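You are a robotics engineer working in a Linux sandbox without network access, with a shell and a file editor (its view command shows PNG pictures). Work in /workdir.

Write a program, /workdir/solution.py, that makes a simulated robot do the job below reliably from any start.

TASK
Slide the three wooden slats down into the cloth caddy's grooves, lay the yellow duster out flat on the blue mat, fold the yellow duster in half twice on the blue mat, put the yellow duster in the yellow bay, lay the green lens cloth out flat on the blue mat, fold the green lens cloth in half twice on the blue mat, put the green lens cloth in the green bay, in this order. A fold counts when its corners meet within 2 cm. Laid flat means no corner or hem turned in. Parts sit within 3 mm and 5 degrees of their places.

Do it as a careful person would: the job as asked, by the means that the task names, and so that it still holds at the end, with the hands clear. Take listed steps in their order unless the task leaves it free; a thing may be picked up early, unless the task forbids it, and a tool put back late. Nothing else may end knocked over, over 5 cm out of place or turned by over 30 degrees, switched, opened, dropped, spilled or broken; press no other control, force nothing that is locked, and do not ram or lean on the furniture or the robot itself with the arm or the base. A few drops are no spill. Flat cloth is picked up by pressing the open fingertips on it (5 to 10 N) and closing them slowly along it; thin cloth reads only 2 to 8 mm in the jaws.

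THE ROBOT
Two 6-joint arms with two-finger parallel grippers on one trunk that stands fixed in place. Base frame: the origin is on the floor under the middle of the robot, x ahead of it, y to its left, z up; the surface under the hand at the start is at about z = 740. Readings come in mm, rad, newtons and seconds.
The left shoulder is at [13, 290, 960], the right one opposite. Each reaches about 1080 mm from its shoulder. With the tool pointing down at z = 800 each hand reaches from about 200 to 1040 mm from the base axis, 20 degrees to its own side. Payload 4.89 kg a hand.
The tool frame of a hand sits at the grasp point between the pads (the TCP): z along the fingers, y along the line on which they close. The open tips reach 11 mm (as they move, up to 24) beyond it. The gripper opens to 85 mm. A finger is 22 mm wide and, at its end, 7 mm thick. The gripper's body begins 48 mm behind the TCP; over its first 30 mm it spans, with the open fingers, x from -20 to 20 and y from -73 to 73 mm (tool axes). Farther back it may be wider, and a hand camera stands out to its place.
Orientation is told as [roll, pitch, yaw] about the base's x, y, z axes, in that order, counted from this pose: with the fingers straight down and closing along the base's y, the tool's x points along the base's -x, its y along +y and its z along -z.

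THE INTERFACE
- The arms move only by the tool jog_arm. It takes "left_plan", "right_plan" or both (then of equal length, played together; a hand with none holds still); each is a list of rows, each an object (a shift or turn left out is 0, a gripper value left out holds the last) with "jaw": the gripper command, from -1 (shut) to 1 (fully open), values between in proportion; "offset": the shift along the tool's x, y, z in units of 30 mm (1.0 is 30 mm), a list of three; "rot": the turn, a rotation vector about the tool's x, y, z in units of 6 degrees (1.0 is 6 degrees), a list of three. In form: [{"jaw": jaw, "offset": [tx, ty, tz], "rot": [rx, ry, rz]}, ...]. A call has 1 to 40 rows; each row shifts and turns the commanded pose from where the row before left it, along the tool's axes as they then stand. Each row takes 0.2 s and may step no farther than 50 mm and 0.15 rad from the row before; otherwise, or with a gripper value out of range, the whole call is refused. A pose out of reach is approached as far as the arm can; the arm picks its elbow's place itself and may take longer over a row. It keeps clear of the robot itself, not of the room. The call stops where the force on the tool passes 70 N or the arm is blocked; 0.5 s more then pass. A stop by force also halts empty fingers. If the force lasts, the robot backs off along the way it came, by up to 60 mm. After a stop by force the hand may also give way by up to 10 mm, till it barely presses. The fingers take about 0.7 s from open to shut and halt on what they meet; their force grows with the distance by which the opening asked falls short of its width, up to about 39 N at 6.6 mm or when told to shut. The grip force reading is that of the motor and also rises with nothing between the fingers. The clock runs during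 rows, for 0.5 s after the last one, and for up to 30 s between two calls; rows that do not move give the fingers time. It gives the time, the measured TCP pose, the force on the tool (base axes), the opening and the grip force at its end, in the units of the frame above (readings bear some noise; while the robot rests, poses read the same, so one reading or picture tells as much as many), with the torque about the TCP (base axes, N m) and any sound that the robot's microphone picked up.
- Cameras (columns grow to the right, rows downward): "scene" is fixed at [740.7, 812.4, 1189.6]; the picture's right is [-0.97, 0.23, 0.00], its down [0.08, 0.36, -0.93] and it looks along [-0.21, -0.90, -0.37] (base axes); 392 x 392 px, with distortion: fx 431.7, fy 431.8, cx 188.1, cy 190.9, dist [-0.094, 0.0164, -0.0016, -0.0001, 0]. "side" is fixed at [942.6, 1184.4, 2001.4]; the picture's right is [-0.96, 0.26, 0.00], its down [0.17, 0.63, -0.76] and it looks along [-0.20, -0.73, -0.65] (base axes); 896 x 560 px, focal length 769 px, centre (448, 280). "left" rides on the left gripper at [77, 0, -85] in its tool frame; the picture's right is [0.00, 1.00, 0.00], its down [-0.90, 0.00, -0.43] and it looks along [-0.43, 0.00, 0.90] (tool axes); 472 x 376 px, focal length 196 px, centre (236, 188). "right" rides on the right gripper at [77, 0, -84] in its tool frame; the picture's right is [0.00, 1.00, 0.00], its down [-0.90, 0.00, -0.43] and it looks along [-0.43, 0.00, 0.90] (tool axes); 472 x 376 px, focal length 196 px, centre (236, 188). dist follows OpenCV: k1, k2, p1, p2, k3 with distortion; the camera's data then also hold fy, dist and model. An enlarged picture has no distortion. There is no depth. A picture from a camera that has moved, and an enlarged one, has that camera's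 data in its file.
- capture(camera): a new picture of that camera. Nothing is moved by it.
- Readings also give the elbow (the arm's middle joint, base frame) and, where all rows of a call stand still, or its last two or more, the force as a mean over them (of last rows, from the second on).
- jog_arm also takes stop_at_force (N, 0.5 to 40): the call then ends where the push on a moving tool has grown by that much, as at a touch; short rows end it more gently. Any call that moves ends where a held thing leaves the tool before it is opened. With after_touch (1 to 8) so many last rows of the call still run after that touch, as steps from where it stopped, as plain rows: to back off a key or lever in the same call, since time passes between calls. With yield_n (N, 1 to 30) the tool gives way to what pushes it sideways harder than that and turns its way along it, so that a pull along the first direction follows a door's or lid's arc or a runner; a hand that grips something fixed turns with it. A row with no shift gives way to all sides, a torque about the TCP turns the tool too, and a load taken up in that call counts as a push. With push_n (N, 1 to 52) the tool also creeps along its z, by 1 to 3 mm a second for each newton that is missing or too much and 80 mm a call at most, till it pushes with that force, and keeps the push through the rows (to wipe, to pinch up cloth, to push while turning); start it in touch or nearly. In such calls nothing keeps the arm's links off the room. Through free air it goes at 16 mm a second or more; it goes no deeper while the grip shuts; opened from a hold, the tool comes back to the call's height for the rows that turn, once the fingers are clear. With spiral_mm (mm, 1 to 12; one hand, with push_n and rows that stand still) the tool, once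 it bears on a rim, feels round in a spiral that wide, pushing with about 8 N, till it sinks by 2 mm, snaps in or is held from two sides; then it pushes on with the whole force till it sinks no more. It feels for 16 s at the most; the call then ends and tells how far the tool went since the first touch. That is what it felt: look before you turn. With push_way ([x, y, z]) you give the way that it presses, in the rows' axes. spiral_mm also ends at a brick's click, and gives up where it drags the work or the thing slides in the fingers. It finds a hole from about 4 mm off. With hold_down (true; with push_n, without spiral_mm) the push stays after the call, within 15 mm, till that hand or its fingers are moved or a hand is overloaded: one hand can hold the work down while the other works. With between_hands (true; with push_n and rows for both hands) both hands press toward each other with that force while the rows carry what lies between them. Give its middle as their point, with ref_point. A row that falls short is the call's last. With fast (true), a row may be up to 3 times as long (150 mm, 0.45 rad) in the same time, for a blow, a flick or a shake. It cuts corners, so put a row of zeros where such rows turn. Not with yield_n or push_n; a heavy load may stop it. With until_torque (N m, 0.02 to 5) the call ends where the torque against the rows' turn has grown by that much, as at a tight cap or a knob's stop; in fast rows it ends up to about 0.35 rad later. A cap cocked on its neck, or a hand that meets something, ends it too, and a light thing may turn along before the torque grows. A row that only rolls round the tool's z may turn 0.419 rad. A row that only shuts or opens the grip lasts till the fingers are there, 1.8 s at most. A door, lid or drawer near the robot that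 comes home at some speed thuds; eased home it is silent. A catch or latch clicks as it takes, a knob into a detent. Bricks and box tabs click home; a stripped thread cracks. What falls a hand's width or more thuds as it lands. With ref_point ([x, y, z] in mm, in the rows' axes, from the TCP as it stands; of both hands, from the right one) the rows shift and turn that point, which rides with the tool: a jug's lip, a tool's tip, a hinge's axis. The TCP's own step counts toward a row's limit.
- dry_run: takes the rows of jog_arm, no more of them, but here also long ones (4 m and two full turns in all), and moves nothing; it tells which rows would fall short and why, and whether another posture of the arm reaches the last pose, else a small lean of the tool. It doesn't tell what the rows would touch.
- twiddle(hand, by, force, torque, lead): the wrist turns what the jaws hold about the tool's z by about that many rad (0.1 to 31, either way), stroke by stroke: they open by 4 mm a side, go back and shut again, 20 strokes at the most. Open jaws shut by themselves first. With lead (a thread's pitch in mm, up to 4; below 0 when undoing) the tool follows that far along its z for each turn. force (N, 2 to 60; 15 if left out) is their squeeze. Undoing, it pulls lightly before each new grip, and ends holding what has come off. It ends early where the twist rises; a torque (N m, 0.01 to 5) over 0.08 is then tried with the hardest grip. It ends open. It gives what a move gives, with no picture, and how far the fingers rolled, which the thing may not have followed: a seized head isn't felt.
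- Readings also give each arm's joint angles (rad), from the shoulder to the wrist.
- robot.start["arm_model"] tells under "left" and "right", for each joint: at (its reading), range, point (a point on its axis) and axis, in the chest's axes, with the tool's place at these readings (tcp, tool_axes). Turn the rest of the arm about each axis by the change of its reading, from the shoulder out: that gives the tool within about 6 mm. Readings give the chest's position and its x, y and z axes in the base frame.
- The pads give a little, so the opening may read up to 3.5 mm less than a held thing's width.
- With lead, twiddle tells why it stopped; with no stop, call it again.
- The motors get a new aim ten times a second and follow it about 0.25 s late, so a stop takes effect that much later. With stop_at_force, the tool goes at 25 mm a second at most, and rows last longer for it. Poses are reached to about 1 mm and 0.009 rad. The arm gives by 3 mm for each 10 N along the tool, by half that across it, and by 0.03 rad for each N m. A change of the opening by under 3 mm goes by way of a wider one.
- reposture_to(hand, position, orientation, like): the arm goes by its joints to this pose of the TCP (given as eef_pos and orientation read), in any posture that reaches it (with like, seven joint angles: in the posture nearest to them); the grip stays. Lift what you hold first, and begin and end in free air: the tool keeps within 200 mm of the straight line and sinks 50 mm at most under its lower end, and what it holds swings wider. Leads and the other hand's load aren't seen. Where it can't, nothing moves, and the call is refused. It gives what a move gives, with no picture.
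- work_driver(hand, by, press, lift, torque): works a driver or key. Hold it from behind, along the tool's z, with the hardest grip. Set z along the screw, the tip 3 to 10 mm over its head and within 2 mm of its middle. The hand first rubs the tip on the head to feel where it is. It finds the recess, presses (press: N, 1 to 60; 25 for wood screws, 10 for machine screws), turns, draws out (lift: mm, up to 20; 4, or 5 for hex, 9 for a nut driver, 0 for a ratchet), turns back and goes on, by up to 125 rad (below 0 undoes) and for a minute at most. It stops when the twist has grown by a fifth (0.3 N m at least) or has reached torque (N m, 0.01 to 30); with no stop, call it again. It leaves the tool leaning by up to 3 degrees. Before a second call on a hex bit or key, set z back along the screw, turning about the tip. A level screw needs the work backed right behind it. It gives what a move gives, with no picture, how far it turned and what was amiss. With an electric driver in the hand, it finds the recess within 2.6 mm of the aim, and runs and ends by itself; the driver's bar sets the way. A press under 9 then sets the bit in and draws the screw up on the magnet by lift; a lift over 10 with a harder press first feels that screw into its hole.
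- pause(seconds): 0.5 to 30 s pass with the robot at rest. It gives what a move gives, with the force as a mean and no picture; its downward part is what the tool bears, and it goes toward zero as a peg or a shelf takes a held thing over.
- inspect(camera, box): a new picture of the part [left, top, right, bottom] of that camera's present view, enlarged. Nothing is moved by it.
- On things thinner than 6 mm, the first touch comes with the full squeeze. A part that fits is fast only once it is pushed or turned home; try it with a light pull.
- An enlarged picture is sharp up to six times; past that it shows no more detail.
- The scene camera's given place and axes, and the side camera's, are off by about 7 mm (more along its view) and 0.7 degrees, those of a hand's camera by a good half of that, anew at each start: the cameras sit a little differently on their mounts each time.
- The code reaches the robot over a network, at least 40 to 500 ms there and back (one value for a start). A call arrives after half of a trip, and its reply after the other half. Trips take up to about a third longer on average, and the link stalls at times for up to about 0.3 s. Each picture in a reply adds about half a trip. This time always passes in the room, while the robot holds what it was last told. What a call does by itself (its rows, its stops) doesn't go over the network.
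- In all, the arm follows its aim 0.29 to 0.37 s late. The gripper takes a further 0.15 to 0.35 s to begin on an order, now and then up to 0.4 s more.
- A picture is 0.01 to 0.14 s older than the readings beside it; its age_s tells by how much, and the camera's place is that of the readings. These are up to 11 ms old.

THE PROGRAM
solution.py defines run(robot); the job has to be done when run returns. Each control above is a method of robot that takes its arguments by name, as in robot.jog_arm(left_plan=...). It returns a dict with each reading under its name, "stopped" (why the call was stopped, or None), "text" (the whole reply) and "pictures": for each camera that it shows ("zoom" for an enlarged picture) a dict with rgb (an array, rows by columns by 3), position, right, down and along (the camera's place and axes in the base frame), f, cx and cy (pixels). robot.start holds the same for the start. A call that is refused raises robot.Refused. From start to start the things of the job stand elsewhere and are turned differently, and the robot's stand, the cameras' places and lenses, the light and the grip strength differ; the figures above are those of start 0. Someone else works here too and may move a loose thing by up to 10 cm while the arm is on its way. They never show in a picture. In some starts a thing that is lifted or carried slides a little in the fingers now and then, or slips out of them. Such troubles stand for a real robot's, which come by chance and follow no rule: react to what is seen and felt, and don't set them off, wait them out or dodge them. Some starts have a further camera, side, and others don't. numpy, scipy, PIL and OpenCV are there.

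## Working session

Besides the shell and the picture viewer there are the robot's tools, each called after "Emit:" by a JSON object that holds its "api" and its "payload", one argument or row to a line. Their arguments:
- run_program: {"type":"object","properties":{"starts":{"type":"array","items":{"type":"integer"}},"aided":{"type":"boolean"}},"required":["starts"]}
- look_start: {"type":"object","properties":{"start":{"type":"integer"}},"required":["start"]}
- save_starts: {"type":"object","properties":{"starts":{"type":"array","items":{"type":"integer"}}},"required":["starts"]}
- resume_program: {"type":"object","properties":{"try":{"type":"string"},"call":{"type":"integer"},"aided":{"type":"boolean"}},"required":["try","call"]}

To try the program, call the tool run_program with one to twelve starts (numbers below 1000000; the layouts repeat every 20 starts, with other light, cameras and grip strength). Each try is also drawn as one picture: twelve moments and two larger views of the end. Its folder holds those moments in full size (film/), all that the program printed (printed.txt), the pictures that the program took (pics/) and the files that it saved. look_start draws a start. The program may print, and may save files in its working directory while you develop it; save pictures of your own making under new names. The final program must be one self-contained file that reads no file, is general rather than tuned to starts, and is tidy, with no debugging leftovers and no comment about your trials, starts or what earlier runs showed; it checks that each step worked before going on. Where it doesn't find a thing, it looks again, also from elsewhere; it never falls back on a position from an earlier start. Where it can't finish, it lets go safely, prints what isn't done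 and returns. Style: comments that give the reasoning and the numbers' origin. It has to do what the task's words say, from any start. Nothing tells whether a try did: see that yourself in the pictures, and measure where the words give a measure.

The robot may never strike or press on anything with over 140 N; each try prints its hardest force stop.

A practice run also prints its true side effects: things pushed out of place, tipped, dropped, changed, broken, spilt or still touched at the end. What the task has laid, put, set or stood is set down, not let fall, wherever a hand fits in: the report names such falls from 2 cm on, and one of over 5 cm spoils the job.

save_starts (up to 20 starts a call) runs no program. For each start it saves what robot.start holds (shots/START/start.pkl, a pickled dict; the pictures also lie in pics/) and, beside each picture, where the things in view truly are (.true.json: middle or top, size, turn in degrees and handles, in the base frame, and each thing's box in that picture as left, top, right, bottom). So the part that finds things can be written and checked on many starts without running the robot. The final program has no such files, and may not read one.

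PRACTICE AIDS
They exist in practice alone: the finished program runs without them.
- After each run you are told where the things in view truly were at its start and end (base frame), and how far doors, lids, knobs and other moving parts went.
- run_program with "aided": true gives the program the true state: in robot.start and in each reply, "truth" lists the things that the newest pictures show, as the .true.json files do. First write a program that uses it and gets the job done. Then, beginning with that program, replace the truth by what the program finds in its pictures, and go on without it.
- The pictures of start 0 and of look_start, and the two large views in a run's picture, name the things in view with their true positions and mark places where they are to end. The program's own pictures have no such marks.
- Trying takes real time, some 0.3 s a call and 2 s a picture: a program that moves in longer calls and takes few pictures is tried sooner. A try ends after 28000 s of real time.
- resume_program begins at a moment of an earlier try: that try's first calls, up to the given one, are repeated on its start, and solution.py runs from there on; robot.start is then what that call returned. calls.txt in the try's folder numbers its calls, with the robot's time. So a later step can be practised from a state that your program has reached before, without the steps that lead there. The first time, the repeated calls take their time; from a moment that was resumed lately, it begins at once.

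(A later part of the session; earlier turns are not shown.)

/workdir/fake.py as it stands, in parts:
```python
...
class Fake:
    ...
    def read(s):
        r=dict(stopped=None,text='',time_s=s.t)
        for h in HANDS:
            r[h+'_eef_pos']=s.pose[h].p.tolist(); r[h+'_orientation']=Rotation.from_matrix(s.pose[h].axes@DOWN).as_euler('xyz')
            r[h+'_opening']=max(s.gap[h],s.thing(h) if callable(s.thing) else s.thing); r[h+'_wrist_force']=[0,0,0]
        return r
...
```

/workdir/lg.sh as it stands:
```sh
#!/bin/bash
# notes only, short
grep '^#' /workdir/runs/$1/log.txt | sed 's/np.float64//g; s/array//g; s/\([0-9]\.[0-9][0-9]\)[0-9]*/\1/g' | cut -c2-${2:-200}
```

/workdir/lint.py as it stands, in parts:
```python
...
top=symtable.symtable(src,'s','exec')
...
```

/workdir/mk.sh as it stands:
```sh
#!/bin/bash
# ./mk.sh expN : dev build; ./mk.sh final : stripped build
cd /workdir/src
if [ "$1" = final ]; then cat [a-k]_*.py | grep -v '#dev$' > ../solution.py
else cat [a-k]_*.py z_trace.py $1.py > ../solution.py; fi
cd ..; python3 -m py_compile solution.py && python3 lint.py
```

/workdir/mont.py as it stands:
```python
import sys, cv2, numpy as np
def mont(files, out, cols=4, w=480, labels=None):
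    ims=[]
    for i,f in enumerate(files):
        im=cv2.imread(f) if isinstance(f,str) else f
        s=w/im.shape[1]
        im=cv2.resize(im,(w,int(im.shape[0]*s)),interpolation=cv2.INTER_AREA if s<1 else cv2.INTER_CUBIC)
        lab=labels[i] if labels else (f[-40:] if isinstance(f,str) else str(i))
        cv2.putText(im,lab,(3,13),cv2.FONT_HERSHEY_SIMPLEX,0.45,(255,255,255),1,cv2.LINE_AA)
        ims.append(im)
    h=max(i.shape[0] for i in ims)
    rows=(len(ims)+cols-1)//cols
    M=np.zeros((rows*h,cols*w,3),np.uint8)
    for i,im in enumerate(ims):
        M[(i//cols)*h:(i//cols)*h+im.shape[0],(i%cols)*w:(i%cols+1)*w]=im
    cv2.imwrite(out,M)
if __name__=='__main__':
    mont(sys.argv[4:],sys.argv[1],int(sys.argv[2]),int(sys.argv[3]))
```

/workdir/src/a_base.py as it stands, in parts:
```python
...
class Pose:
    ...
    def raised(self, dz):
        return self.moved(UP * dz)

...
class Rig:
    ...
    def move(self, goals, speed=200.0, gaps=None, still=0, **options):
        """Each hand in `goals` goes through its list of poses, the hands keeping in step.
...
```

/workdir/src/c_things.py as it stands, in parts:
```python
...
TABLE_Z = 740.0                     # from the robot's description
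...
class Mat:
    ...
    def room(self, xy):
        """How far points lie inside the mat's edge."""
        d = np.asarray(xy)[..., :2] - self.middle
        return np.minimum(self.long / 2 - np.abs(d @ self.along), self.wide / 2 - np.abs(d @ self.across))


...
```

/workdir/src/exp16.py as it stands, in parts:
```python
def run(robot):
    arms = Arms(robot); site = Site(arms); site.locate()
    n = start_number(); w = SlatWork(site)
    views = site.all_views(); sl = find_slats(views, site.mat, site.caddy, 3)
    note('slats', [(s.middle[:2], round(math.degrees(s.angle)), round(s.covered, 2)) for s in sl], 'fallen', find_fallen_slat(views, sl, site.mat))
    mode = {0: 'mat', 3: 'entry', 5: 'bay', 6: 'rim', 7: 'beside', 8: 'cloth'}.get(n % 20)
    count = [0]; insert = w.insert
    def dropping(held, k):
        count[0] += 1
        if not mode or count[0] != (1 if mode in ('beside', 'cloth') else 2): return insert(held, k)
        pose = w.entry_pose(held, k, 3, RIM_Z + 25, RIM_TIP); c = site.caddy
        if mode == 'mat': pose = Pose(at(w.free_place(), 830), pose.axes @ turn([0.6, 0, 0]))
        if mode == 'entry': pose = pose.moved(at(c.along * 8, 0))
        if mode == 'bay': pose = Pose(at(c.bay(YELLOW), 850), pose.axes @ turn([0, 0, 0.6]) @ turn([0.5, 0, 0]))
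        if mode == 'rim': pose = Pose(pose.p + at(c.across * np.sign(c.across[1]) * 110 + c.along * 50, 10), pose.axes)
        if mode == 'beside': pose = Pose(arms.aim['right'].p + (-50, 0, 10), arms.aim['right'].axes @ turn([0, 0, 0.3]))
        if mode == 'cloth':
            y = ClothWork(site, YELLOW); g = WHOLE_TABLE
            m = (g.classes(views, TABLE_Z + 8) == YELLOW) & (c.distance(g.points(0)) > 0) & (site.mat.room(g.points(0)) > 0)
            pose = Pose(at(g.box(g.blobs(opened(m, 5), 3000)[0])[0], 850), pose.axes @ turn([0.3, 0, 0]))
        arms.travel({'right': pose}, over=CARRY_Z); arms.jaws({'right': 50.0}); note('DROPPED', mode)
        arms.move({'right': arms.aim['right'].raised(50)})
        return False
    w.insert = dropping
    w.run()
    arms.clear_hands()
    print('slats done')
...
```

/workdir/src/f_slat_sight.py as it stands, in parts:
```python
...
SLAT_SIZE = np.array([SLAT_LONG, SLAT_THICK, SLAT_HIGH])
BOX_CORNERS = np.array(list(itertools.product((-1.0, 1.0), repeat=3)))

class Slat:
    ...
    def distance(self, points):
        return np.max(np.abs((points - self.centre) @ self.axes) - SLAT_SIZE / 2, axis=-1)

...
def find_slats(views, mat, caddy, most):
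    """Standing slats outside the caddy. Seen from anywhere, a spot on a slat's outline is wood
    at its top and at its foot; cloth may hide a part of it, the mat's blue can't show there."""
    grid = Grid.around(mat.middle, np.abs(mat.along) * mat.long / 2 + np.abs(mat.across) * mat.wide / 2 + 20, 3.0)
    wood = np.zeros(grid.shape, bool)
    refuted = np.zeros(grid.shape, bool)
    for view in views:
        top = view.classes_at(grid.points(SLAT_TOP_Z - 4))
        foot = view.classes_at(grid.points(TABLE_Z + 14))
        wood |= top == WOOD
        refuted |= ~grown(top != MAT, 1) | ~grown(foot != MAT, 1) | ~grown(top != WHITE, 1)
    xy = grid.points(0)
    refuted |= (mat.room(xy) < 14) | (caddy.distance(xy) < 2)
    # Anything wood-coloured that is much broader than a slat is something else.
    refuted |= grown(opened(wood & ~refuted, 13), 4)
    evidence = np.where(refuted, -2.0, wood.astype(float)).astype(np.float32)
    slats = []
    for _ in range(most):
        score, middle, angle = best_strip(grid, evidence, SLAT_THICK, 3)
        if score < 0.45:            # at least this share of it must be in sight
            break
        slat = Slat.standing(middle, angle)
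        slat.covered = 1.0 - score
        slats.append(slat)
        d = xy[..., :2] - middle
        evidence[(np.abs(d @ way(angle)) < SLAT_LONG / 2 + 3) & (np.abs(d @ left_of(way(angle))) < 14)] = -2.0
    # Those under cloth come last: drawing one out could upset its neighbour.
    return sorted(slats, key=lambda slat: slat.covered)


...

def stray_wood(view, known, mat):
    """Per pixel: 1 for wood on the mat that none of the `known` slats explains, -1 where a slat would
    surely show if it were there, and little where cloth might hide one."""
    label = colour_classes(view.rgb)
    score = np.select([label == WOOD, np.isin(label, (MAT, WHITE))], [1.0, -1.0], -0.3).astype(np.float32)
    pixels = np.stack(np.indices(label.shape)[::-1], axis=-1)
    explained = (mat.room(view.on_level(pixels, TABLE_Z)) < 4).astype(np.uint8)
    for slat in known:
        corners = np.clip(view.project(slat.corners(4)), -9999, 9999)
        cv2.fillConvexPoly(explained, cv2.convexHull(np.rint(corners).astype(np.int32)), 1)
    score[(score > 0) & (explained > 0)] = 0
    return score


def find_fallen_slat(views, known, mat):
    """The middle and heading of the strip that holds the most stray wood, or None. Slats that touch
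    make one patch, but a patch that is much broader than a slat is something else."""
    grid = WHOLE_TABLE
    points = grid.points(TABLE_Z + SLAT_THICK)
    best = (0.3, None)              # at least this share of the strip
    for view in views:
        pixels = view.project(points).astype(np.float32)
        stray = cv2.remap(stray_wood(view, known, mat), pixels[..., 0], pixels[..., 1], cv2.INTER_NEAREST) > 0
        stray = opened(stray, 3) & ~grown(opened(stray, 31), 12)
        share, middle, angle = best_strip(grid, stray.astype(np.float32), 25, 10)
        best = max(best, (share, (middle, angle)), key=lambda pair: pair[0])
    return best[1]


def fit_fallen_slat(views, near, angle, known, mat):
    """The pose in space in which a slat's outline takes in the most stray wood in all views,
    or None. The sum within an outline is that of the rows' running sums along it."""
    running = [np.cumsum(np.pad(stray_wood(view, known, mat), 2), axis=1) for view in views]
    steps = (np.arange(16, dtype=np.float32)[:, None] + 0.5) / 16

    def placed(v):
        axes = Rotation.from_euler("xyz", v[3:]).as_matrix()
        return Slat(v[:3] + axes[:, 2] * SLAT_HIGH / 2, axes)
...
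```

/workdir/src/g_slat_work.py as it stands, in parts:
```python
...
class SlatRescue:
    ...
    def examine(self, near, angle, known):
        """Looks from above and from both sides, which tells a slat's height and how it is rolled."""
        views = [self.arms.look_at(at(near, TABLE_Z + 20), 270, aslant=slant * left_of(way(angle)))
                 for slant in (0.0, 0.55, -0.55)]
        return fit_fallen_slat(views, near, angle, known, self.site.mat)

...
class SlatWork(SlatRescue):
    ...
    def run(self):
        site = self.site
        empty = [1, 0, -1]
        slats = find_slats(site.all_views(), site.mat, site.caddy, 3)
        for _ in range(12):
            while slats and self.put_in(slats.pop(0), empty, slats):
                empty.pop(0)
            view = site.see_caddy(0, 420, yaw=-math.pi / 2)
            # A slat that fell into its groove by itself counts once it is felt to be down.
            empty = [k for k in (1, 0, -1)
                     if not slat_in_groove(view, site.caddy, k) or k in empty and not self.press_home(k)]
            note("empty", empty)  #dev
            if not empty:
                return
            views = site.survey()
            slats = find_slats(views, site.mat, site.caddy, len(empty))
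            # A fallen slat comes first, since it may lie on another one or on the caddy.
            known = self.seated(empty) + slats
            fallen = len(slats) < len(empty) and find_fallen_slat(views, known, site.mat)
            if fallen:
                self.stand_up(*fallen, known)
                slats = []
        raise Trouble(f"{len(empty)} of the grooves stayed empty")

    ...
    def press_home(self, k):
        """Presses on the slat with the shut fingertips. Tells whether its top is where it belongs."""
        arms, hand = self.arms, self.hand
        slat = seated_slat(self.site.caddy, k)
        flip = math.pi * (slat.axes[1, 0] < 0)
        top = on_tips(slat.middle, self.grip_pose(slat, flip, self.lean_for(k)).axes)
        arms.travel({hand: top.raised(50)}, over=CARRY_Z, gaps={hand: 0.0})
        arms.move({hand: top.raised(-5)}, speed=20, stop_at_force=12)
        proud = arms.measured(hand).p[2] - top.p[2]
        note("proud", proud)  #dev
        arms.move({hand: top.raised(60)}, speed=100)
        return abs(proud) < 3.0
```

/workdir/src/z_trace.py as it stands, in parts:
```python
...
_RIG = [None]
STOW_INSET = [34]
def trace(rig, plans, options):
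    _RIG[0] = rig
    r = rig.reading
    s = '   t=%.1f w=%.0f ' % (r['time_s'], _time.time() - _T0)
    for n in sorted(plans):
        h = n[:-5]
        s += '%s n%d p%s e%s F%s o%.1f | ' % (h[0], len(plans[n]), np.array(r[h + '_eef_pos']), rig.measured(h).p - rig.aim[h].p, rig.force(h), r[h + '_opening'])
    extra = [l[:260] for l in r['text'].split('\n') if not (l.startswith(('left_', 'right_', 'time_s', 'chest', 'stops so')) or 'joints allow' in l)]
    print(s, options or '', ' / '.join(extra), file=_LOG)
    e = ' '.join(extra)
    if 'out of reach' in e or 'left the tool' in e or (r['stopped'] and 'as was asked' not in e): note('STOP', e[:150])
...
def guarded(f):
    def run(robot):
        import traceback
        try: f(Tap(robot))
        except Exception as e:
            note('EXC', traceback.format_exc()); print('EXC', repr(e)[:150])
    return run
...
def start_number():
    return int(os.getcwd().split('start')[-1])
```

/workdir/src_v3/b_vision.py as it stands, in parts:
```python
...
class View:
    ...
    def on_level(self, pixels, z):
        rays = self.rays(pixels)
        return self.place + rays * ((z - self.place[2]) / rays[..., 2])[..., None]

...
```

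```bash
cd /workdir; for s in 105 107 108; do echo == $s; ./lg.sh 028_start$s 200 | grep -v 'calibrated\|caddy \|held' | head -24; done; for s in 119 102 110 117; do ./lg.sh 028_start$s 200 | grep  'fallen\|picked\|seat\|held'; done; ls runs/028_start100 runs/028_start105
```

```text
== 105
t=36 slats [(([489.5,  63.5]), 105, 0.0), (([309.5,  51.5]), 138, 0.0), (([405.5,  27.5]), 90, 0.02)] fallen (([715., 604.]), (1.57))
t=54 picked 0.0 [-0.  0.  0.] [-0.8  0.7  0. ]
t=70 seat 1 -0.2
t=84 picked 0.0 [-0.  0.  0.] [0.8 0.9 0. ]
t=92 DROPPED bay
t=96 empty [0, -1]
t=117 fallen [713.5 603.2 747.8] [86.3 -0.  88.6] 0.67 [([302.0, -164.0, 767.0], 47.0, 13), ([407.0, 28.0, 763.0], -91.0, 0), ([610.0, -189.0, 767.0], 89.0, 0)]
t=117 grip ('left', ([713.8, 658.2, 764.4]), ((46.0), (68.0)))
t=141 empty [0, -1]
t=162 fallen [715.6 604.8 750.9] [85.6 -1.6 87. ] 0.63 [([302.0, -164.0, 767.0], 47.0, 13), ([407.0, 28.0, 763.0], -91.0, 0), ([610.0, -189.0, 767.0], 89.0, 0)]
t=162 grip ('left', ([717.4, 659.4, 765. ]), ((46.0), (68.0)))
t=183 empty [0, -1]
t=203 fallen [714.4 607.8 750.2] [80.5  0.2 86.1] 0.62 [([302.0, -164.0, 767.0], 47.0, 13), ([407.0, 28.0, 763.0], -91.0, 0), ([610.0, -189.0, 767.0], 89.0, 0)]
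t=203 grip ('left', ([715.4, 662.9, 766.3]), ((46.0), (68.0)))
t=227 empty [0, -1]
t=247 fallen [716.3 607.1 754.4] [79.5 -2.5 85.4] 0.61 [([302.0, -164.0, 767.0], 47.0, 13), ([407.0, 28.0, 763.0], -91.0, 0), ([610.0, -189.0, 767.0], 89.0, 0)]
t=247 grip ('left', ([718.3, 661.5, 769.2]), ((46.0), (68.0)))
t=267 empty [0, -1]
t=287 fallen [716.9 607.5 753.2] [83.4 -1.4 84.4] 0.59 [([302.0, -164.0, 767.0], 47.0, 13), ([407.0, 28.0, 763.0], -91.0, 0), ([610.0, -189.0, 767.0], 89.0, 0)]
t=287 grip ('left', ([720.8, 662. , 767.1]), ((46.0), (68.0)))
t=309 empty [0, -1]
t=330 fallen [717.4 606.6 753.9] [87.9 -2.  84.8] 0.61 [([302.0, -164.0, 767.0], 47.0, 13), ([407.0, 28.0, 763.0], -91.0, 0), ([610.0, -189.0, 767.0], 89.0, 0)]
t=330 grip ('left', ([721.9, 661. , 768.4]), ((46.0), (68.0)))
t=352 empty [0, -1]
== 107
t=32 slats [(([651.5,  93.5]), 3, 0.01), (([492.5,  42.5]), 99, 0.01), (([402.5,  51.5]), 105, 0.01)] fallen (([814., 604.]), (1.57))
t=50 picked 0.0 [0. 0. 0.] [-0.5  0.4  0. ]
t=55 DROPPED beside
t=60 empty [1, 0, -1]
t=78 picked 0.0 [-0.  0.  0.] [ 0.3 -0.1  0. ]
t=93 seat 1 2.6
t=101 proud -0.10
t=112 picked 0.0 [-0.  0.  0.] [0.6 0.1 0. ]
t=127 seat 0 -0.1
t=140 picked 0.0 [-0.  0.  0.] [-1.1 -0.7  0. ]
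t=148 empty [-1]
t=165 picked 0.0 [-0.  0.  0.] [ 0.1 -0.4 -0. ]
t=180 seat -1 -0.1
t=186 empty []
== 108
t=37 slats [(([639.5,  -2.5]), 165, 0.01), (([579.5,  75.5]), 174, 0.01), (([390.5,  75.5]), 117, 0.03)] fallen (([814., 604.]), (1.57))
t=57 picked 0.0 [-0.  0.  0.] [-0.7  0.7  0. ]
t=65 DROPPED cloth
t=70 empty [1, 0, -1]
t=93 fallen [465.9 255.2 758.5] [89.7 -1.1 94.6] 0.92 [([393.0, 73.0, 763.0], 116.0, 0), ([581.0, 75.0, 763.0], 176.0, 0), ([467.0, 256.0, 758.0], -85.0, 89)]
t=93 grip ('left', ([461.4, 309.7, 772.2]), ((46.0), (68.0)))
t=107 handover left [562.   1. 855.] 51
t=137 empty [1, 0, -1]
t=159 picked 0.0 [0. 0. 0.] [ 0.4  0.6 -0. ]
t=176 seat 1 -0.1
t=193 picked 0.0 [-0.  0.  0.] [ 0.3  1.  -0. ]
t=212 seat 0 -0.2
t=226 picked 0.0 [-0.  0.  0.] [-1.3 -0.1 -0. ]
t=244 seat -1 -0.2
t=251 empty []
t=33 slats [(([495.5, -23.5]), 108, 0.0), (([303.5,  48.5]), 48, 0.01), (([402.5, -41.5]), 99, 0.03)] fallen (([718., 553.]), (1.57))
t=49 picked 0.0 [-0.  0.  0.] [ 0.3  0.2 -0. ]
t=54 held (([-0.2, -0. ,  0. ]), ([ 0.,  0., -0.]))
t=62 seat 1 -0.1
t=78 picked 0.0 [0. 0. 0.] [ 0.3 -1.1 -0. ]
t=85 held (([-0.4,  1.3,  0. ]), ([0., 0., 0.]))
t=95 seat 0 -0.1
t=107 picked -0.3 [-0.  0.  0.] [-0.3  0.5  0.1]
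t=112 held (([ 0.3, -0.1, -0.1]), ([-0.,  0., -0.]))
t=122 seat -1 -0.2
t=32 slats [(([567.5,  72.5]), 111, 0.01), (([426.5,  75.5]), 90, 0.02), (([483.5, 117.5]), 87, 0.1)] fallen (([814., 601.]), (1.57))
t=51 picked 0.0 [-0.  0.  0.] [0.7 0.2 0. ]
t=55 held (([ 0.3, -0.1,  0. ]), ([0. , 0. , 0.1]))
t=66 seat 1 -0.1
t=82 picked 0.0 [-0.  0.  0.] [ 0.7 -0.5 -0. ]
t=90 held (([-0.3,  0.8,  0. ]), ([-0. , -0. , -0.2]))
t=99 seat 0 0.2
t=115 picked 0.0 [-0. -1. -0.] [ 0.6 -0.6 -0. ]
t=124 held (([-0.4,  1.2,  0. ]), ([ 0., -0.,  0.]))
t=131 seat -1 -0.1
t=33 slats [(([501.5,  81.5]), 147, 0.0), (([600.5, -83.5]), 0, 0.01), (([321.5, 117.5]), 66, 0.16)] fallen (([766., 553.]), (1.57))
t=50 picked 0.0 [-0.  0.  0.] [-1.2 -1.2  0. ]
t=54 held (([-0.2,  1.1, -0. ]), ([ 0. , -0. , -0.1]))
t=63 seat 1 -0.2
t=78 picked 0.0 [ 0. -0.  0.] [ 0.6 -0.7 -0. ]
t=84 held (([-0.5,  1. ,  0. ]), ([-0., -0., -0.]))
t=92 seat 0 -0.1
t=106 picked 0.0 [-0.4 -0.9 -0. ] [ 0.  -0.9  0. ]
t=115 held (([-1.2,  1.1, -0. ]), ([-0., -0., -0.]))
t=125 seat -1 0.0
t=33 slats [(([570.5,  24.5]), 153, 0.01), (([420.5, 123.5]), 117, 0.09), (([342.5,  87.5]), 90, 0.12)] fallen (([715., 604.]), (1.57))
t=51 picked 0.0 [-0.  0.  0.] [-0.1 -0.7 -0. ]
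t=56 held (([-0.2,  0.7, -0. ]), ([-0. , -0. ,  0.3]))
t=66 seat 1 0.0
t=80 picked 0.0 [ 0.5 -0.9 -0. ] None
t=86 held (([-1.1, -0.3,  0. ]), ([ 0. ,  0. , -0.1]))
t=97 seat 0 0.0
t=113 picked 0.0 [0. 0. 0.] [-0.4 -0.   0. ]
t=121 held (([-0.6, -0.2, -0. ]), ([ 0. , -0. ,  0.1]))
t=130 seat -1 -0.3
runs/028_start100:
calls.txt
film
film.png
log.txt
pics
printed.txt
solution.py

runs/028_start105:
calls.txt
film
film.png
log.txt
o01_fallen.png
o02_fallen.png
o03_fallen.png
o04_fallen.png
o05_fallen.png
o06_fallen.png
o07_fallen.png
o08_fallen.png
o09_fallen.png
o10_fallen.png
o11_fallen.png
o12_fallen.png
pics
printed.txt
solution.py
```

```bash
cd /workdir; grep -B3 -A1 'proud' runs/028_start103/log.txt | cut -c1-250; grep -A6 't=140 picked' runs/028_start107/log.txt | cut -c1-300; python3 mont.py v/m.png 1 1500 runs/028_start105/o01_fallen.png runs/028_start103/o01_fallen.png runs/028_start108/o01_fallen.png; ls runs/028_start103/o0*
```

```text
#t=91 caddy [ 458.6 -223.8] 1.08 0.2
   t=93.9 w=206 r n8 p[ 271.6 -227.2  862.6] e[ 1.   0.1 -1.4] F[0.2 0.2 0.1] o0.3 |   
   t=97.5 w=211 r n14 p[ 273.  -227.1  810.5] e[2.4 0.2 1.5] F[-0.7 -0.2 -0.1] o0.3 |  {'stop_at_force': 12} 
#t=98 proud -3.5
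   t=99.2 w=214 r n5 p[ 272.9 -225.7  873.9] e[ 2.3  1.6 -0.1] F[-0.4  1.1 -0.3] o0.3 |   
--
#t=160 caddy [ 458.4 -224.5] 1.09 0.2
   t=162.7 w=326 r n8 p[ 272.  -225.3  863.4] e[ 1.6  2.7 -0.6] F[-0.2  0.3 -0.3] o0.0 |   
   t=166.5 w=331 r n14 p[ 270.6 -224.7  809. ] e[0.2 3.3 0. ] F[-0.8  1.1  0.3] o0.0 |  {'stop_at_force': 12} 
#t=166 proud -5.0
   t=168.2 w=334 r n5 p[ 270.7 -225.7  873.4] e[ 0.3  2.3 -0.6] F[ 0.1 -0.5  0.9] o0.0 |   
--
   t=238.8 w=476 r n4 p[ 268.7 -225.9  856.5] e[-1.2  0.7 -1.9] F[-0.1 -0.7 -0.4] o33.9 |   
   t=240.2 w=478 r n3 p[ 269.2 -225.3  862.5] e[ 0.1  1.3 -1.5] F[-0.1 -0.5  0.1] o0.0 |   
   t=243.8 w=484 r n14 p[ 268.7 -227.7  813.7] e[-0.4 -1.1  4.7] F[-0.3  1.   1. ] o0.0 |  {'stop_at_force': 12} stopped in row 14 (right hand): the force on the tool changed by as much as was asked; the commanded pose now lies on the row's line, as 
#t=244 proud -0.2999999999999545
   t=245.6 w=487 r n5 p[ 268.5 -225.7  874.6] e[-0.6  0.9  0.6] F[-0.2  0.7 -0.2] o0.0 |   
#t=140 picked 0.0 [-0.  0.  0.] [-1.1 -0.7  0. ]
   t=141.8 w=328 r n5 p[403.3  54.9 855. ] e[0.4 0.1 0. ] F[ 0.4 -0.4 -0.1] o12.3 |   
   t=143.8 w=331 r n9 p[ 355.6 -153.2  855.3] e[12.  48.4  4.6] F[-0.6  1.  -0.1] o0.2 |   stopped in row 7 (right hand): the held thing left the tool; the commanded pose is now the measured one
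#t=144 STOP stopped in row 7 (right hand): the held thing left the tool; the commanded pose is now the measured one
   t=145.2 w=335 r n3 p[ 343.9 -201.4  850.1] e[ 0.3  0.2 -0.6] F[ 0.7  0.6 -0.1] o0.2 |   
   t=147.8 w=339 l n9 p[ 428.   479.5 1080.5] e[-2.  -0.5  0.5] F[ 0.2  0.  -0.1] o85.4 | r n9 p[ 532.1 -233.2 1077.8] e[ 0.5  0.5 -1.2] F[-0.6 -0.5 -0.4] o0.2 |   
#t=148 caddy [ 531.  -198.9] 0.39 0.25
runs/028_start103/o01_fallen.png
runs/028_start103/o02_handover.png
```

View /workdir/v/m.png

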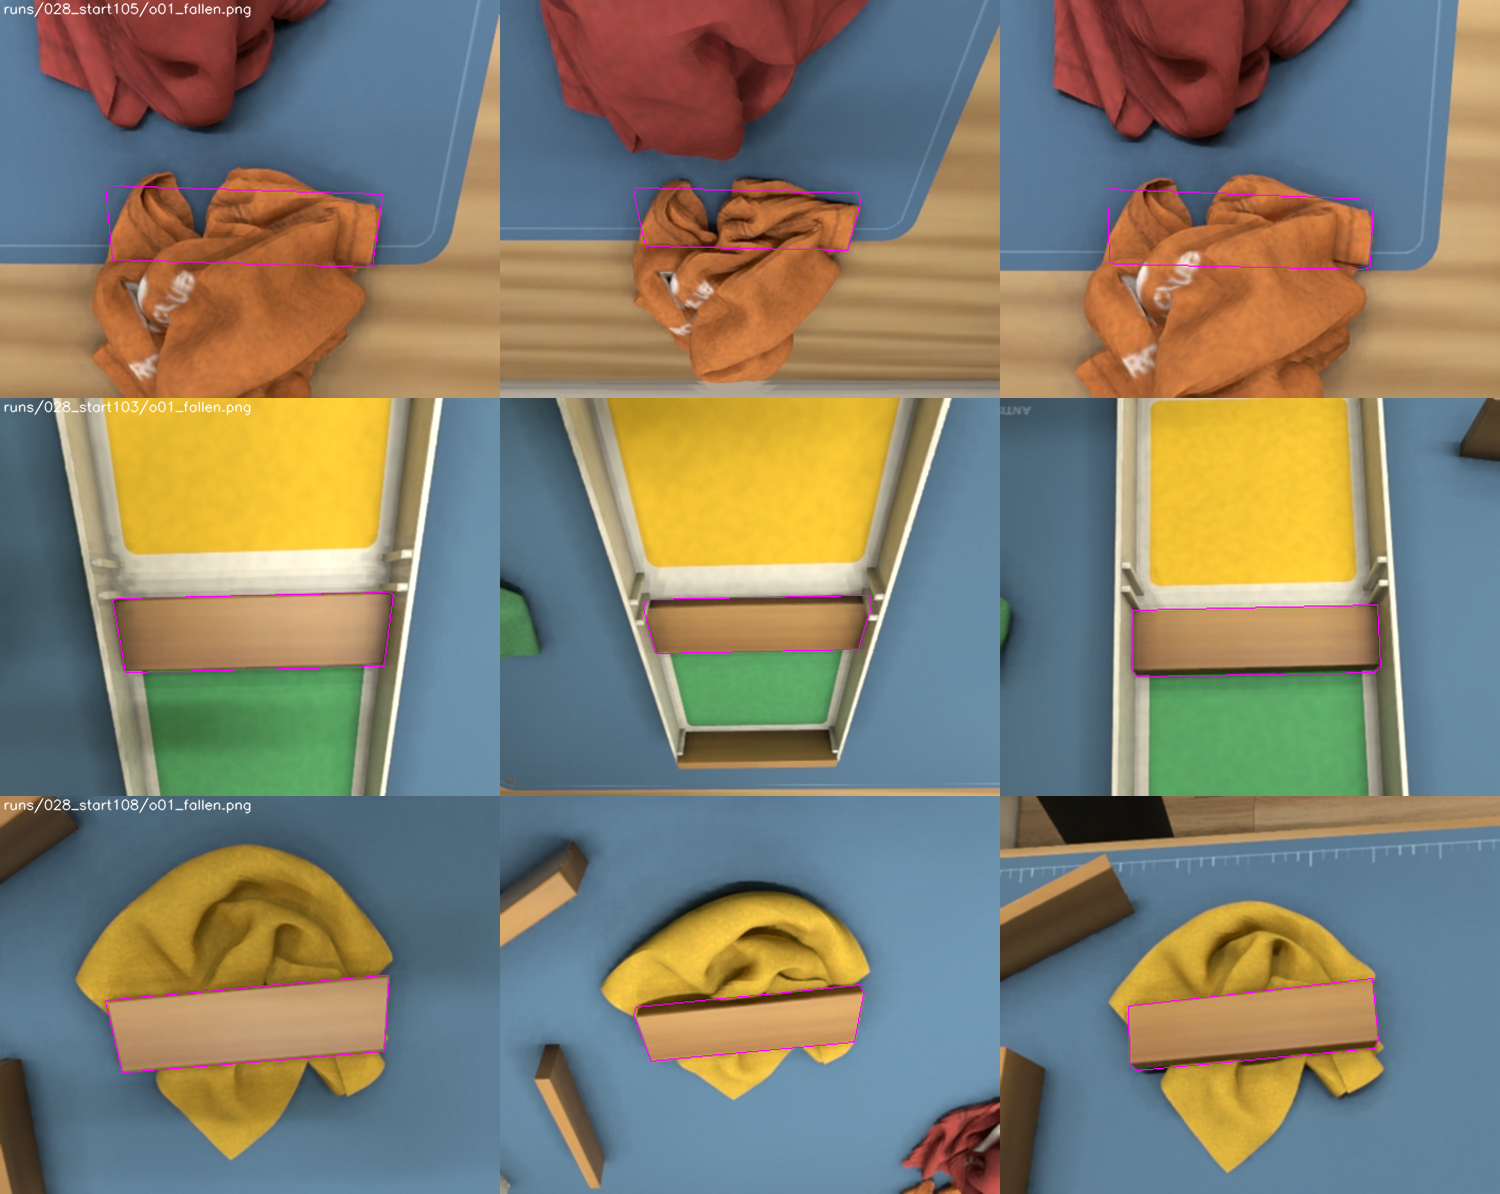

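```bash
cd /workdir; python3 - <<'EOF'
p='src/f_slat_sight.py'; s=open(p).read()
s=s.replace('''BOX_CORNERS =''','''SLAT_RANGE = 450.0                  # slats stand within 300 mm of the caddy and may be moved or fall a little farther
BOX_CORNERS =''')
s=s.replace("refuted |= (mat.room(xy) < 14) | (caddy.distance(xy) < 2)","refuted |= (mat.room(xy) < 14) | (caddy.distance(xy) < 2) | (caddy.distance(xy) > SLAT_RANGE)")
s=s.replace("def stray_wood(view, known, mat):","def stray_wood(view, known, site):")
s=s.replace('''    pixels = np.stack(np.indices(label.shape)[::-1], axis=-1)
    explained = (mat.room(view.on_level(pixels, TABLE_Z)) < 4).astype(np.uint8)''','''    points = view.on_level(np.stack(np.indices(label.shape)[::-1], axis=-1), TABLE_Z)
    explained = np.uint8((site.mat.room(points) < 4) | (site.caddy.distance(points) > SLAT_RANGE))''')
s=s.replace("def find_fallen_slat(views, known, mat)","def find_fallen_slat(views, known, site)").replace("stray_wood(view, known, mat)","stray_wood(view, known, site)").replace("near, angle, known, mat)","near, angle, known, site)")
open(p,'w').write(s)
p='src/g_slat_work.py'; s=open(p).read()
s=s.replace("near, angle, known, self.site.mat)","near, angle, known, self.site)").replace("find_fallen_slat(views, known, site.mat)","find_fallen_slat(views, known, site)")
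s=s.replace("arms.move({hand: top.raised(-5)}, speed=20, stop_at_force=12)","arms.move({hand: top.raised(-8)}, speed=20, stop_at_force=12)")
open(p,'w').write(s)
p='src/z_trace.py'; s=open(p).read()
s=s.replace("    r = rig.reading\n    s = '   t=","    r = rig.reading\n    if r['time_s'] > CAP[0]: raise TimeoutError('time cap')\n    s = '   t=")
s=s.replace("STOW_INSET = [34]","STOW_INSET = [34]\nCAP = [1e9]")
open(p,'w').write(s)
EOF
sed -i 's/find_fallen_slat(views, sl, site.mat)/find_fallen_slat(views, sl, site)/' src/exp16.py
cat > src/exp17.py <<'EOF'
_run = run
def run(robot):
    CAP[0] = 720
    STOW_INSET[0] = (34, 44)[start_number() % 2]
    _run(robot)
run = guarded(run)
EOF
./mk.sh exp17
```

```text
unused globals []
unknown attrs ['hand']
unused attrs ['above', 'apply', 'loss', 'misfit', 'mix', 'nips_at', 'offer', 'outlines', 'placed', 'wood_within']
2322 lines; longest 162
```

Emit:
{"api": "run_program", "payload": {
  "starts": [120,121,122,123,124,125,126,127,129,131,132,138],
  "aided": true
}}

```text
start 120: the program ran to its end; ended at 723 s after 340 calls; force stops 0; side effects: none; picture: runs/029_start120/film.png
truly, at the start (base frame, mm): cloth caddy middle [635.0, -200.0, 760.0], turned -90.0 degrees; caddy slat middle [497.0, 8.0, 763.0], turned -134.0 degrees; caddy slat middle [701.0, 105.0, 763.0], turned 88.0 degrees; caddy slat middle [633.0, 29.0, 763.0], turned 88.0 degrees; yellow duster middle [554.0, 263.0, 754.0]; blue mat top [670.0, 100.0, 740.0], turned 90.0 degrees; yellow bay top [541.0, -200.0, 744.0], turned 0.0 degrees; green lens cloth middle [592.0, -436.0, 756.0]; green bay top [729.0, -200.0, 744.0], turned 0.0 degrees
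truly, at the end (base frame, mm): cloth caddy middle [631.0, -199.0, 760.0], turned -90.0 degrees; caddy slat middle [631.0, -199.0, 767.0], turned 90.0 degrees; caddy slat middle [820.0, -199.0, 767.0], turned 90.0 degrees; caddy slat middle [443.0, -201.0, 767.0], turned 90.0 degrees; yellow duster middle [539.0, -203.0, 755.0]; blue mat top [670.0, 100.0, 740.0], turned 90.0 degrees; yellow bay top [537.0, -200.0, 744.0], turned 0.0 degrees; green lens cloth middle [630.0, 90.0, 744.0]; green bay top [725.0, -199.0, 744.0], turned 0.0 degrees
Done: the slats
Done: the yellow duster
EXC TimeoutError('time cap')

start 121: the program ran to its end; ended at 721 s after 360 calls; force stops 0; side effects: none; picture: runs/029_start121/film.png
truly, at the start (base frame, mm): cloth caddy middle [675.0, -200.0, 760.0], turned -91.0 degrees; caddy slat middle [531.0, 81.0, 763.0], turned -120.0 degrees; caddy slat middle [659.0, 37.0, 763.0], turned -116.0 degrees; caddy slat middle [820.0, 39.0, 763.0], turned -131.0 degrees; yellow duster middle [605.0, 215.0, 756.0]; blue mat top [720.0, 50.0, 740.0], turned 90.0 degrees; yellow bay top [581.0, -199.0, 744.0], turned -1.0 degrees; green lens cloth middle [642.0, -487.0, 756.0]; green bay top [769.0, -201.0, 744.0], turned -1.0 degrees
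truly, at the end (base frame, mm): cloth caddy middle [674.0, -197.0, 760.0], turned -91.0 degrees; caddy slat middle [674.0, -197.0, 767.0], turned 89.0 degrees; caddy slat middle [862.0, -200.0, 767.0], turned 89.0 degrees; caddy slat middle [486.0, -193.0, 767.0], turned 89.0 degrees; yellow duster middle [625.0, 113.0, 752.0]; blue mat top [720.0, 50.0, 740.0], turned 90.0 degrees; yellow bay top [580.0, -195.0, 744.0], turned -1.0 degrees; green lens cloth middle [642.0, -487.0, 756.0]; green bay top [768.0, -198.0, 744.0], turned -1.0 degrees; red t-shirt middle [806.0, 531.0, 774.0]; orange t-shirt middle [1023.0, 542.0, 771.0]
Done: the slats
EXC TimeoutError('time cap')

start 122: the program ran to its end; ended at 724 s after 389 calls; force stops 0; side effects: none; picture: runs/029_start122/film.png
truly, at the start (base frame, mm): cloth caddy middle [540.0, -180.0, 760.0], turned -89.0 degrees; caddy slat middle [426.0, 74.0, 763.0], turned -88.0 degrees; caddy slat middle [481.0, 123.0, 763.0], turned 89.0 degrees; caddy slat middle [565.0, 75.0, 763.0], turned 111.0 degrees; yellow duster middle [454.0, 266.0, 756.0]; blue mat top [570.0, 100.0, 740.0], turned 90.0 degrees; yellow bay top [446.0, -182.0, 744.0], turned 1.0 degrees; green lens cloth middle [492.0, -437.0, 756.0]; green bay top [634.0, -179.0, 744.0], turned 1.0 degrees
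truly, at the end (base frame, mm): cloth caddy middle [544.0, -177.0, 760.0], turned -90.0 degrees; caddy slat middle [544.0, -177.0, 767.0], turned 91.0 degrees; caddy slat middle [356.0, -179.0, 767.0], turned 91.0 degrees; caddy slat middle [732.0, -176.0, 767.0], turned 90.0 degrees; yellow duster middle [571.0, 147.0, 742.0]; blue mat top [570.0, 100.0, 740.0], turned 90.0 degrees; yellow bay top [450.0, -178.0, 744.0], turned 0.0 degrees; green lens cloth middle [492.0, -437.0, 756.0]; green bay top [638.0, -177.0, 744.0], turned 0.0 degrees; red t-shirt middle [656.0, 582.0, 774.0]
Done: the slats
EXC TimeoutError('time cap')

start 123: the program ran to its end; ended at 720 s after 324 calls; force stops 0; side effects: none; picture: runs/029_start123/film.png
truly, at the start (base frame, mm): cloth caddy middle [460.0, -223.0, 760.0], turned -89.0 degrees; caddy slat middle [342.0, 32.0, 763.0], turned 82.0 degrees; caddy slat middle [452.0, 9.0, 763.0], turned -101.0 degrees; caddy slat middle [613.0, -10.0, 763.0], turned -82.0 degrees; yellow duster middle [404.0, 213.0, 754.0]; blue mat top [520.0, 50.0, 740.0], turned 90.0 degrees; yellow bay top [366.0, -225.0, 744.0], turned 1.0 degrees; green lens cloth middle [442.0, -487.0, 756.0]; green bay top [554.0, -222.0, 744.0], turned 1.0 degrees
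truly, at the end (base frame, mm): cloth caddy middle [462.0, -221.0, 760.0], turned -89.0 degrees; caddy slat middle [461.0, -222.0, 767.0], turned -89.0 degrees; caddy slat middle [650.0, -219.0, 767.0], turned 91.0 degrees; caddy slat middle [274.0, -225.0, 767.0], turned -89.0 degrees; yellow duster middle [622.0, -26.0, 752.0]; blue mat top [520.0, 50.0, 740.0], turned 90.0 degrees; yellow bay top [368.0, -223.0, 744.0], turned 1.0 degrees; green lens cloth middle [442.0, -487.0, 756.0]; green bay top [555.0, -220.0, 744.0], turned 1.0 degrees; red t-shirt middle [606.0, 531.0, 774.0]
Done: the slats
EXC TimeoutError('time cap')

start 124: the program ran to its end; ended at 722 s after 331 calls; force stops 0; side effects: yellow wiper is still touched; picture: runs/029_start124/film.png
truly, at the start (base frame, mm): cloth caddy middle [426.0, -172.0, 760.0], turned -91.0 degrees; caddy slat middle [611.0, 12.0, 763.0], turned 10.0 degrees; caddy slat middle [298.0, 120.0, 763.0], turned 83.0 degrees; caddy slat middle [531.0, 108.0, 763.0], turned 174.0 degrees; yellow duster middle [354.0, 266.0, 755.0]; blue mat top [470.0, 100.0, 740.0], turned 90.0 degrees; yellow bay top [332.0, -170.0, 744.0], turned -1.0 degrees; green lens cloth middle [392.0, -437.0, 756.0]; green bay top [520.0, -173.0, 744.0], turned -1.0 degrees
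truly, at the end (base frame, mm): cloth caddy middle [424.0, -167.0, 760.0], turned -91.0 degrees; caddy slat middle [612.0, -171.0, 767.0], turned -91.0 degrees; caddy slat middle [236.0, -164.0, 767.0], turned -91.0 degrees; caddy slat middle [424.0, -168.0, 767.0], turned 89.0 degrees; yellow duster middle [484.0, 138.0, 745.0]; blue mat top [470.0, 100.0, 740.0], turned 90.0 degrees; yellow bay top [330.0, -166.0, 744.0], turned -1.0 degrees; green lens cloth middle [392.0, -437.0, 756.0]; green bay top [518.0, -169.0, 744.0], turned -1.0 degrees; red t-shirt middle [556.0, 581.0, 774.0]
Done: the slats
EXC TimeoutError('time cap')

start 125: the program ran to its end; ended at 722 s after 337 calls; force stops 0; side effects: yellow wiper is still touched; picture: runs/029_start125/film.png
truly, at the start (base frame, mm): cloth caddy middle [421.0, -184.0, 760.0], turned -91.0 degrees; caddy slat middle [308.0, 53.0, 763.0], turned 140.0 degrees; caddy slat middle [407.0, 28.0, 763.0], turned -91.0 degrees; caddy slat middle [490.0, 64.0, 763.0], turned 104.0 degrees; yellow duster middle [354.0, 263.0, 754.0]; blue mat top [470.0, 100.0, 740.0], turned 90.0 degrees; yellow bay top [327.0, -182.0, 744.0], turned -1.0 degrees; green lens cloth middle [392.0, -437.0, 756.0]; green bay top [515.0, -186.0, 744.0], turned -1.0 degrees
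truly, at the end (base frame, mm): cloth caddy middle [419.0, -182.0, 760.0], turned -91.0 degrees; caddy slat middle [420.0, -182.0, 767.0], turned 89.0 degrees; caddy slat middle [231.0, -180.0, 767.0], turned 89.0 degrees; caddy slat middle [607.0, -185.0, 767.0], turned 89.0 degrees; yellow duster middle [552.0, 141.0, 743.0]; blue mat top [470.0, 100.0, 740.0], turned 90.0 degrees; yellow bay top [325.0, -180.0, 744.0], turned -1.0 degrees; green lens cloth middle [392.0, -437.0, 756.0]; green bay top [513.0, -183.0, 744.0], turned -1.0 degrees; red t-shirt middle [556.0, 581.0, 774.0]
Done: the slats
EXC TimeoutError('time cap')

start 126: the program ran to its end; ended at 720 s after 343 calls; force stops 0; side effects: yellow wiper is still touched; picture: runs/029_start126/film.png
truly, at the start (base frame, mm): cloth caddy middle [435.0, -200.0, 760.0], turned -90.0 degrees; caddy slat middle [283.0, -9.0, 763.0], turned -131.0 degrees; caddy slat middle [584.0, 99.0, 763.0], turned 97.0 degrees; caddy slat middle [431.0, 5.0, 763.0], turned 73.0 degrees; yellow duster middle [354.0, 263.0, 754.0]; blue mat top [470.0, 100.0, 740.0], turned 90.0 degrees; yellow bay top [341.0, -200.0, 744.0], turned 0.0 degrees; green lens cloth middle [392.0, -437.0, 756.0]; green bay top [529.0, -200.0, 744.0], turned 0.0 degrees
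truly, at the end (base frame, mm): cloth caddy middle [435.0, -195.0, 760.0], turned -90.0 degrees; caddy slat middle [624.0, -196.0, 767.0], turned 90.0 degrees; caddy slat middle [247.0, -195.0, 767.0], turned 90.0 degrees; caddy slat middle [436.0, -196.0, 767.0], turned -90.0 degrees; yellow duster middle [623.0, -84.0, 763.0]; blue mat top [470.0, 100.0, 740.0], turned 90.0 degrees; yellow bay top [341.0, -195.0, 744.0], turned 0.0 degrees; green lens cloth middle [392.0, -437.0, 756.0]; green bay top [529.0, -195.0, 744.0], turned 0.0 degrees; red t-shirt middle [556.0, 581.0, 774.0]
Done: the slats
EXC TimeoutError('time cap')

start 127: the program ran to its end; ended at 721 s after 349 calls; force stops 0; side effects: yellow wiper is still touched; picture: runs/029_start127/film.png
truly, at the start (base frame, mm): cloth caddy middle [532.0, -201.0, 760.0], turned -90.0 degrees; caddy slat middle [404.0, 54.0, 763.0], turned 107.0 degrees; caddy slat middle [494.0, 43.0, 763.0], turned -80.0 degrees; caddy slat middle [652.0, 94.0, 763.0], turned 3.0 degrees; yellow duster middle [454.0, 263.0, 754.0]; blue mat top [570.0, 100.0, 740.0], turned 90.0 degrees; yellow bay top [438.0, -202.0, 744.0], turned 0.0 degrees; green lens cloth middle [492.0, -437.0, 756.0]; green bay top [626.0, -200.0, 744.0], turned 0.0 degrees
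truly, at the end (base frame, mm): cloth caddy middle [532.0, -198.0, 760.0], turned -90.0 degrees; caddy slat middle [344.0, -198.0, 767.0], turned 90.0 degrees; caddy slat middle [532.0, -199.0, 767.0], turned -90.0 degrees; caddy slat middle [720.0, -199.0, 767.0], turned -90.0 degrees; yellow duster middle [775.0, 94.0, 976.0]; blue mat top [570.0, 100.0, 740.0], turned 90.0 degrees; yellow bay top [438.0, -198.0, 744.0], turned 0.0 degrees; green lens cloth middle [492.0, -437.0, 756.0]; green bay top [626.0, -198.0, 744.0], turned 0.0 degrees; red t-shirt middle [656.0, 582.0, 774.0]
Done: the slats
EXC TimeoutError('time cap')

start 129: the program ran to its end; ended at 722 s after 346 calls; force stops 2, the hardest at 103 N; side effects: none; picture: runs/029_start129/film.png
truly, at the start (base frame, mm): cloth caddy middle [528.0, -195.0, 760.0], turned -90.0 degrees; caddy slat middle [347.0, 124.0, 763.0], turned -84.0 degrees; caddy slat middle [638.0, 69.0, 763.0], turned -69.0 degrees; caddy slat middle [440.0, 93.0, 763.0], turned -120.0 degrees; yellow duster middle [454.0, 263.0, 754.0]; blue mat top [570.0, 100.0, 740.0], turned 90.0 degrees; yellow bay top [434.0, -195.0, 744.0], turned 0.0 degrees; green lens cloth middle [492.0, -437.0, 756.0]; green bay top [622.0, -196.0, 744.0], turned 0.0 degrees
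truly, at the end (base frame, mm): cloth caddy middle [531.0, -191.0, 760.0], turned -90.0 degrees; caddy slat middle [343.0, -191.0, 767.0], turned 90.0 degrees; caddy slat middle [531.0, -191.0, 767.0], turned -90.0 degrees; caddy slat middle [719.0, -192.0, 767.0], turned 90.0 degrees; yellow duster middle [574.0, 130.0, 742.0]; blue mat top [570.0, 100.0, 740.0], turned 90.0 degrees; yellow bay top [437.0, -191.0, 744.0], turned 0.0 degrees; green lens cloth middle [492.0, -437.0, 756.0]; green bay top [625.0, -192.0, 744.0], turned 0.0 degrees
Done: the slats
EXC TimeoutError('time cap')

start 131: the program ran to its end; ended at 722 s after 344 calls; force stops 1, the hardest at 83 N; side effects: none; picture: runs/029_start131/film.png
truly, at the start (base frame, mm): cloth caddy middle [485.0, -200.0, 760.0], turned -90.0 degrees; caddy slat middle [332.0, 123.0, 763.0], turned -132.0 degrees; caddy slat middle [459.0, 46.0, 763.0], turned -90.0 degrees; caddy slat middle [548.0, 18.0, 763.0], turned -54.0 degrees; yellow duster middle [407.0, 263.0, 756.0]; blue mat top [520.0, 100.0, 740.0], turned 90.0 degrees; yellow bay top [391.0, -200.0, 744.0], turned 0.0 degrees; green lens cloth middle [442.0, -437.0, 756.0]; green bay top [579.0, -200.0, 744.0], turned 0.0 degrees
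truly, at the end (base frame, mm): cloth caddy middle [484.0, -195.0, 760.0], turned -90.0 degrees; caddy slat middle [484.0, -196.0, 767.0], turned 90.0 degrees; caddy slat middle [297.0, -195.0, 767.0], turned 90.0 degrees; caddy slat middle [673.0, -196.0, 767.0], turned -90.0 degrees; yellow duster middle [390.0, -193.0, 753.0]; blue mat top [520.0, 100.0, 740.0], turned 90.0 degrees; yellow bay top [390.0, -195.0, 744.0], turned 0.0 degrees; green lens cloth middle [561.0, 43.0, 751.0]; green bay top [578.0, -196.0, 744.0], turned 0.0 degrees
Done: the slats
Done: the yellow duster
EXC TimeoutError('time cap')

start 132: the program ran to its end; ended at 635 s after 299 calls; force stops 1, the hardest at 70 N; side effects: none; picture: runs/029_start132/film.png
truly, at the start (base frame, mm): cloth caddy middle [435.0, -200.0, 760.0], turned -90.0 degrees; caddy slat middle [285.0, 35.0, 763.0], turned 94.0 degrees; caddy slat middle [549.0, 11.0, 763.0], turned -114.0 degrees; caddy slat middle [419.0, 45.0, 763.0], turned -109.0 degrees; yellow duster middle [354.0, 263.0, 754.0]; blue mat top [470.0, 100.0, 740.0], turned 90.0 degrees; yellow bay top [341.0, -200.0, 744.0], turned 0.0 degrees; green lens cloth middle [392.0, -437.0, 756.0]; green bay top [529.0, -200.0, 744.0], turned 0.0 degrees
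truly, at the end (base frame, mm): cloth caddy middle [409.0, -200.0, 760.0], turned -88.0 degrees; caddy slat middle [222.0, -205.0, 767.0], turned -88.0 degrees; caddy slat middle [597.0, -194.0, 767.0], turned 92.0 degrees; caddy slat middle [409.0, -200.0, 767.0], turned 92.0 degrees; yellow duster middle [566.0, -155.0, 771.0]; blue mat top [470.0, 100.0, 740.0], turned 90.0 degrees; yellow bay top [315.0, -203.0, 744.0], turned 2.0 degrees; green lens cloth middle [392.0, -437.0, 756.0]; green bay top [503.0, -197.0, 744.0], turned 2.0 degrees; red t-shirt middle [556.0, 581.0, 774.0]
Done: the slats
Not done: the yellow duster, the green lens cloth (it isn't in sight on the mat)

start 138: the program ran to its end; ended at 721 s after 367 calls; force stops 0; side effects: none; picture: runs/029_start138/film.png
truly, at the start (base frame, mm): cloth caddy middle [565.0, -237.0, 760.0], turned -88.0 degrees; caddy slat middle [463.0, -10.0, 763.0], turned -53.0 degrees; caddy slat middle [578.0, 35.0, 763.0], turned -81.0 degrees; caddy slat middle [702.0, -34.0, 763.0], turned -48.0 degrees; yellow duster middle [504.0, 213.0, 754.0]; blue mat top [620.0, 50.0, 740.0], turned 90.0 degrees; yellow bay top [471.0, -240.0, 744.0], turned 2.0 degrees; green lens cloth middle [542.0, -487.0, 756.0]; green bay top [659.0, -234.0, 744.0], turned 2.0 degrees
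truly, at the end (base frame, mm): cloth caddy middle [565.0, -235.0, 760.0], turned -88.0 degrees; caddy slat middle [753.0, -229.0, 767.0], turned -88.0 degrees; caddy slat middle [377.0, -242.0, 767.0], turned -88.0 degrees; caddy slat middle [565.0, -235.0, 767.0], turned -88.0 degrees; yellow duster middle [473.0, -240.0, 754.0]; blue mat top [620.0, 50.0, 740.0], turned 90.0 degrees; yellow bay top [471.0, -238.0, 744.0], turned 2.0 degrees; green lens cloth middle [537.0, 46.0, 746.0]; green bay top [659.0, -232.0, 744.0], turned 2.0 degrees
Done: the slats
Done: the yellow duster
EXC TimeoutError('time cap')
```

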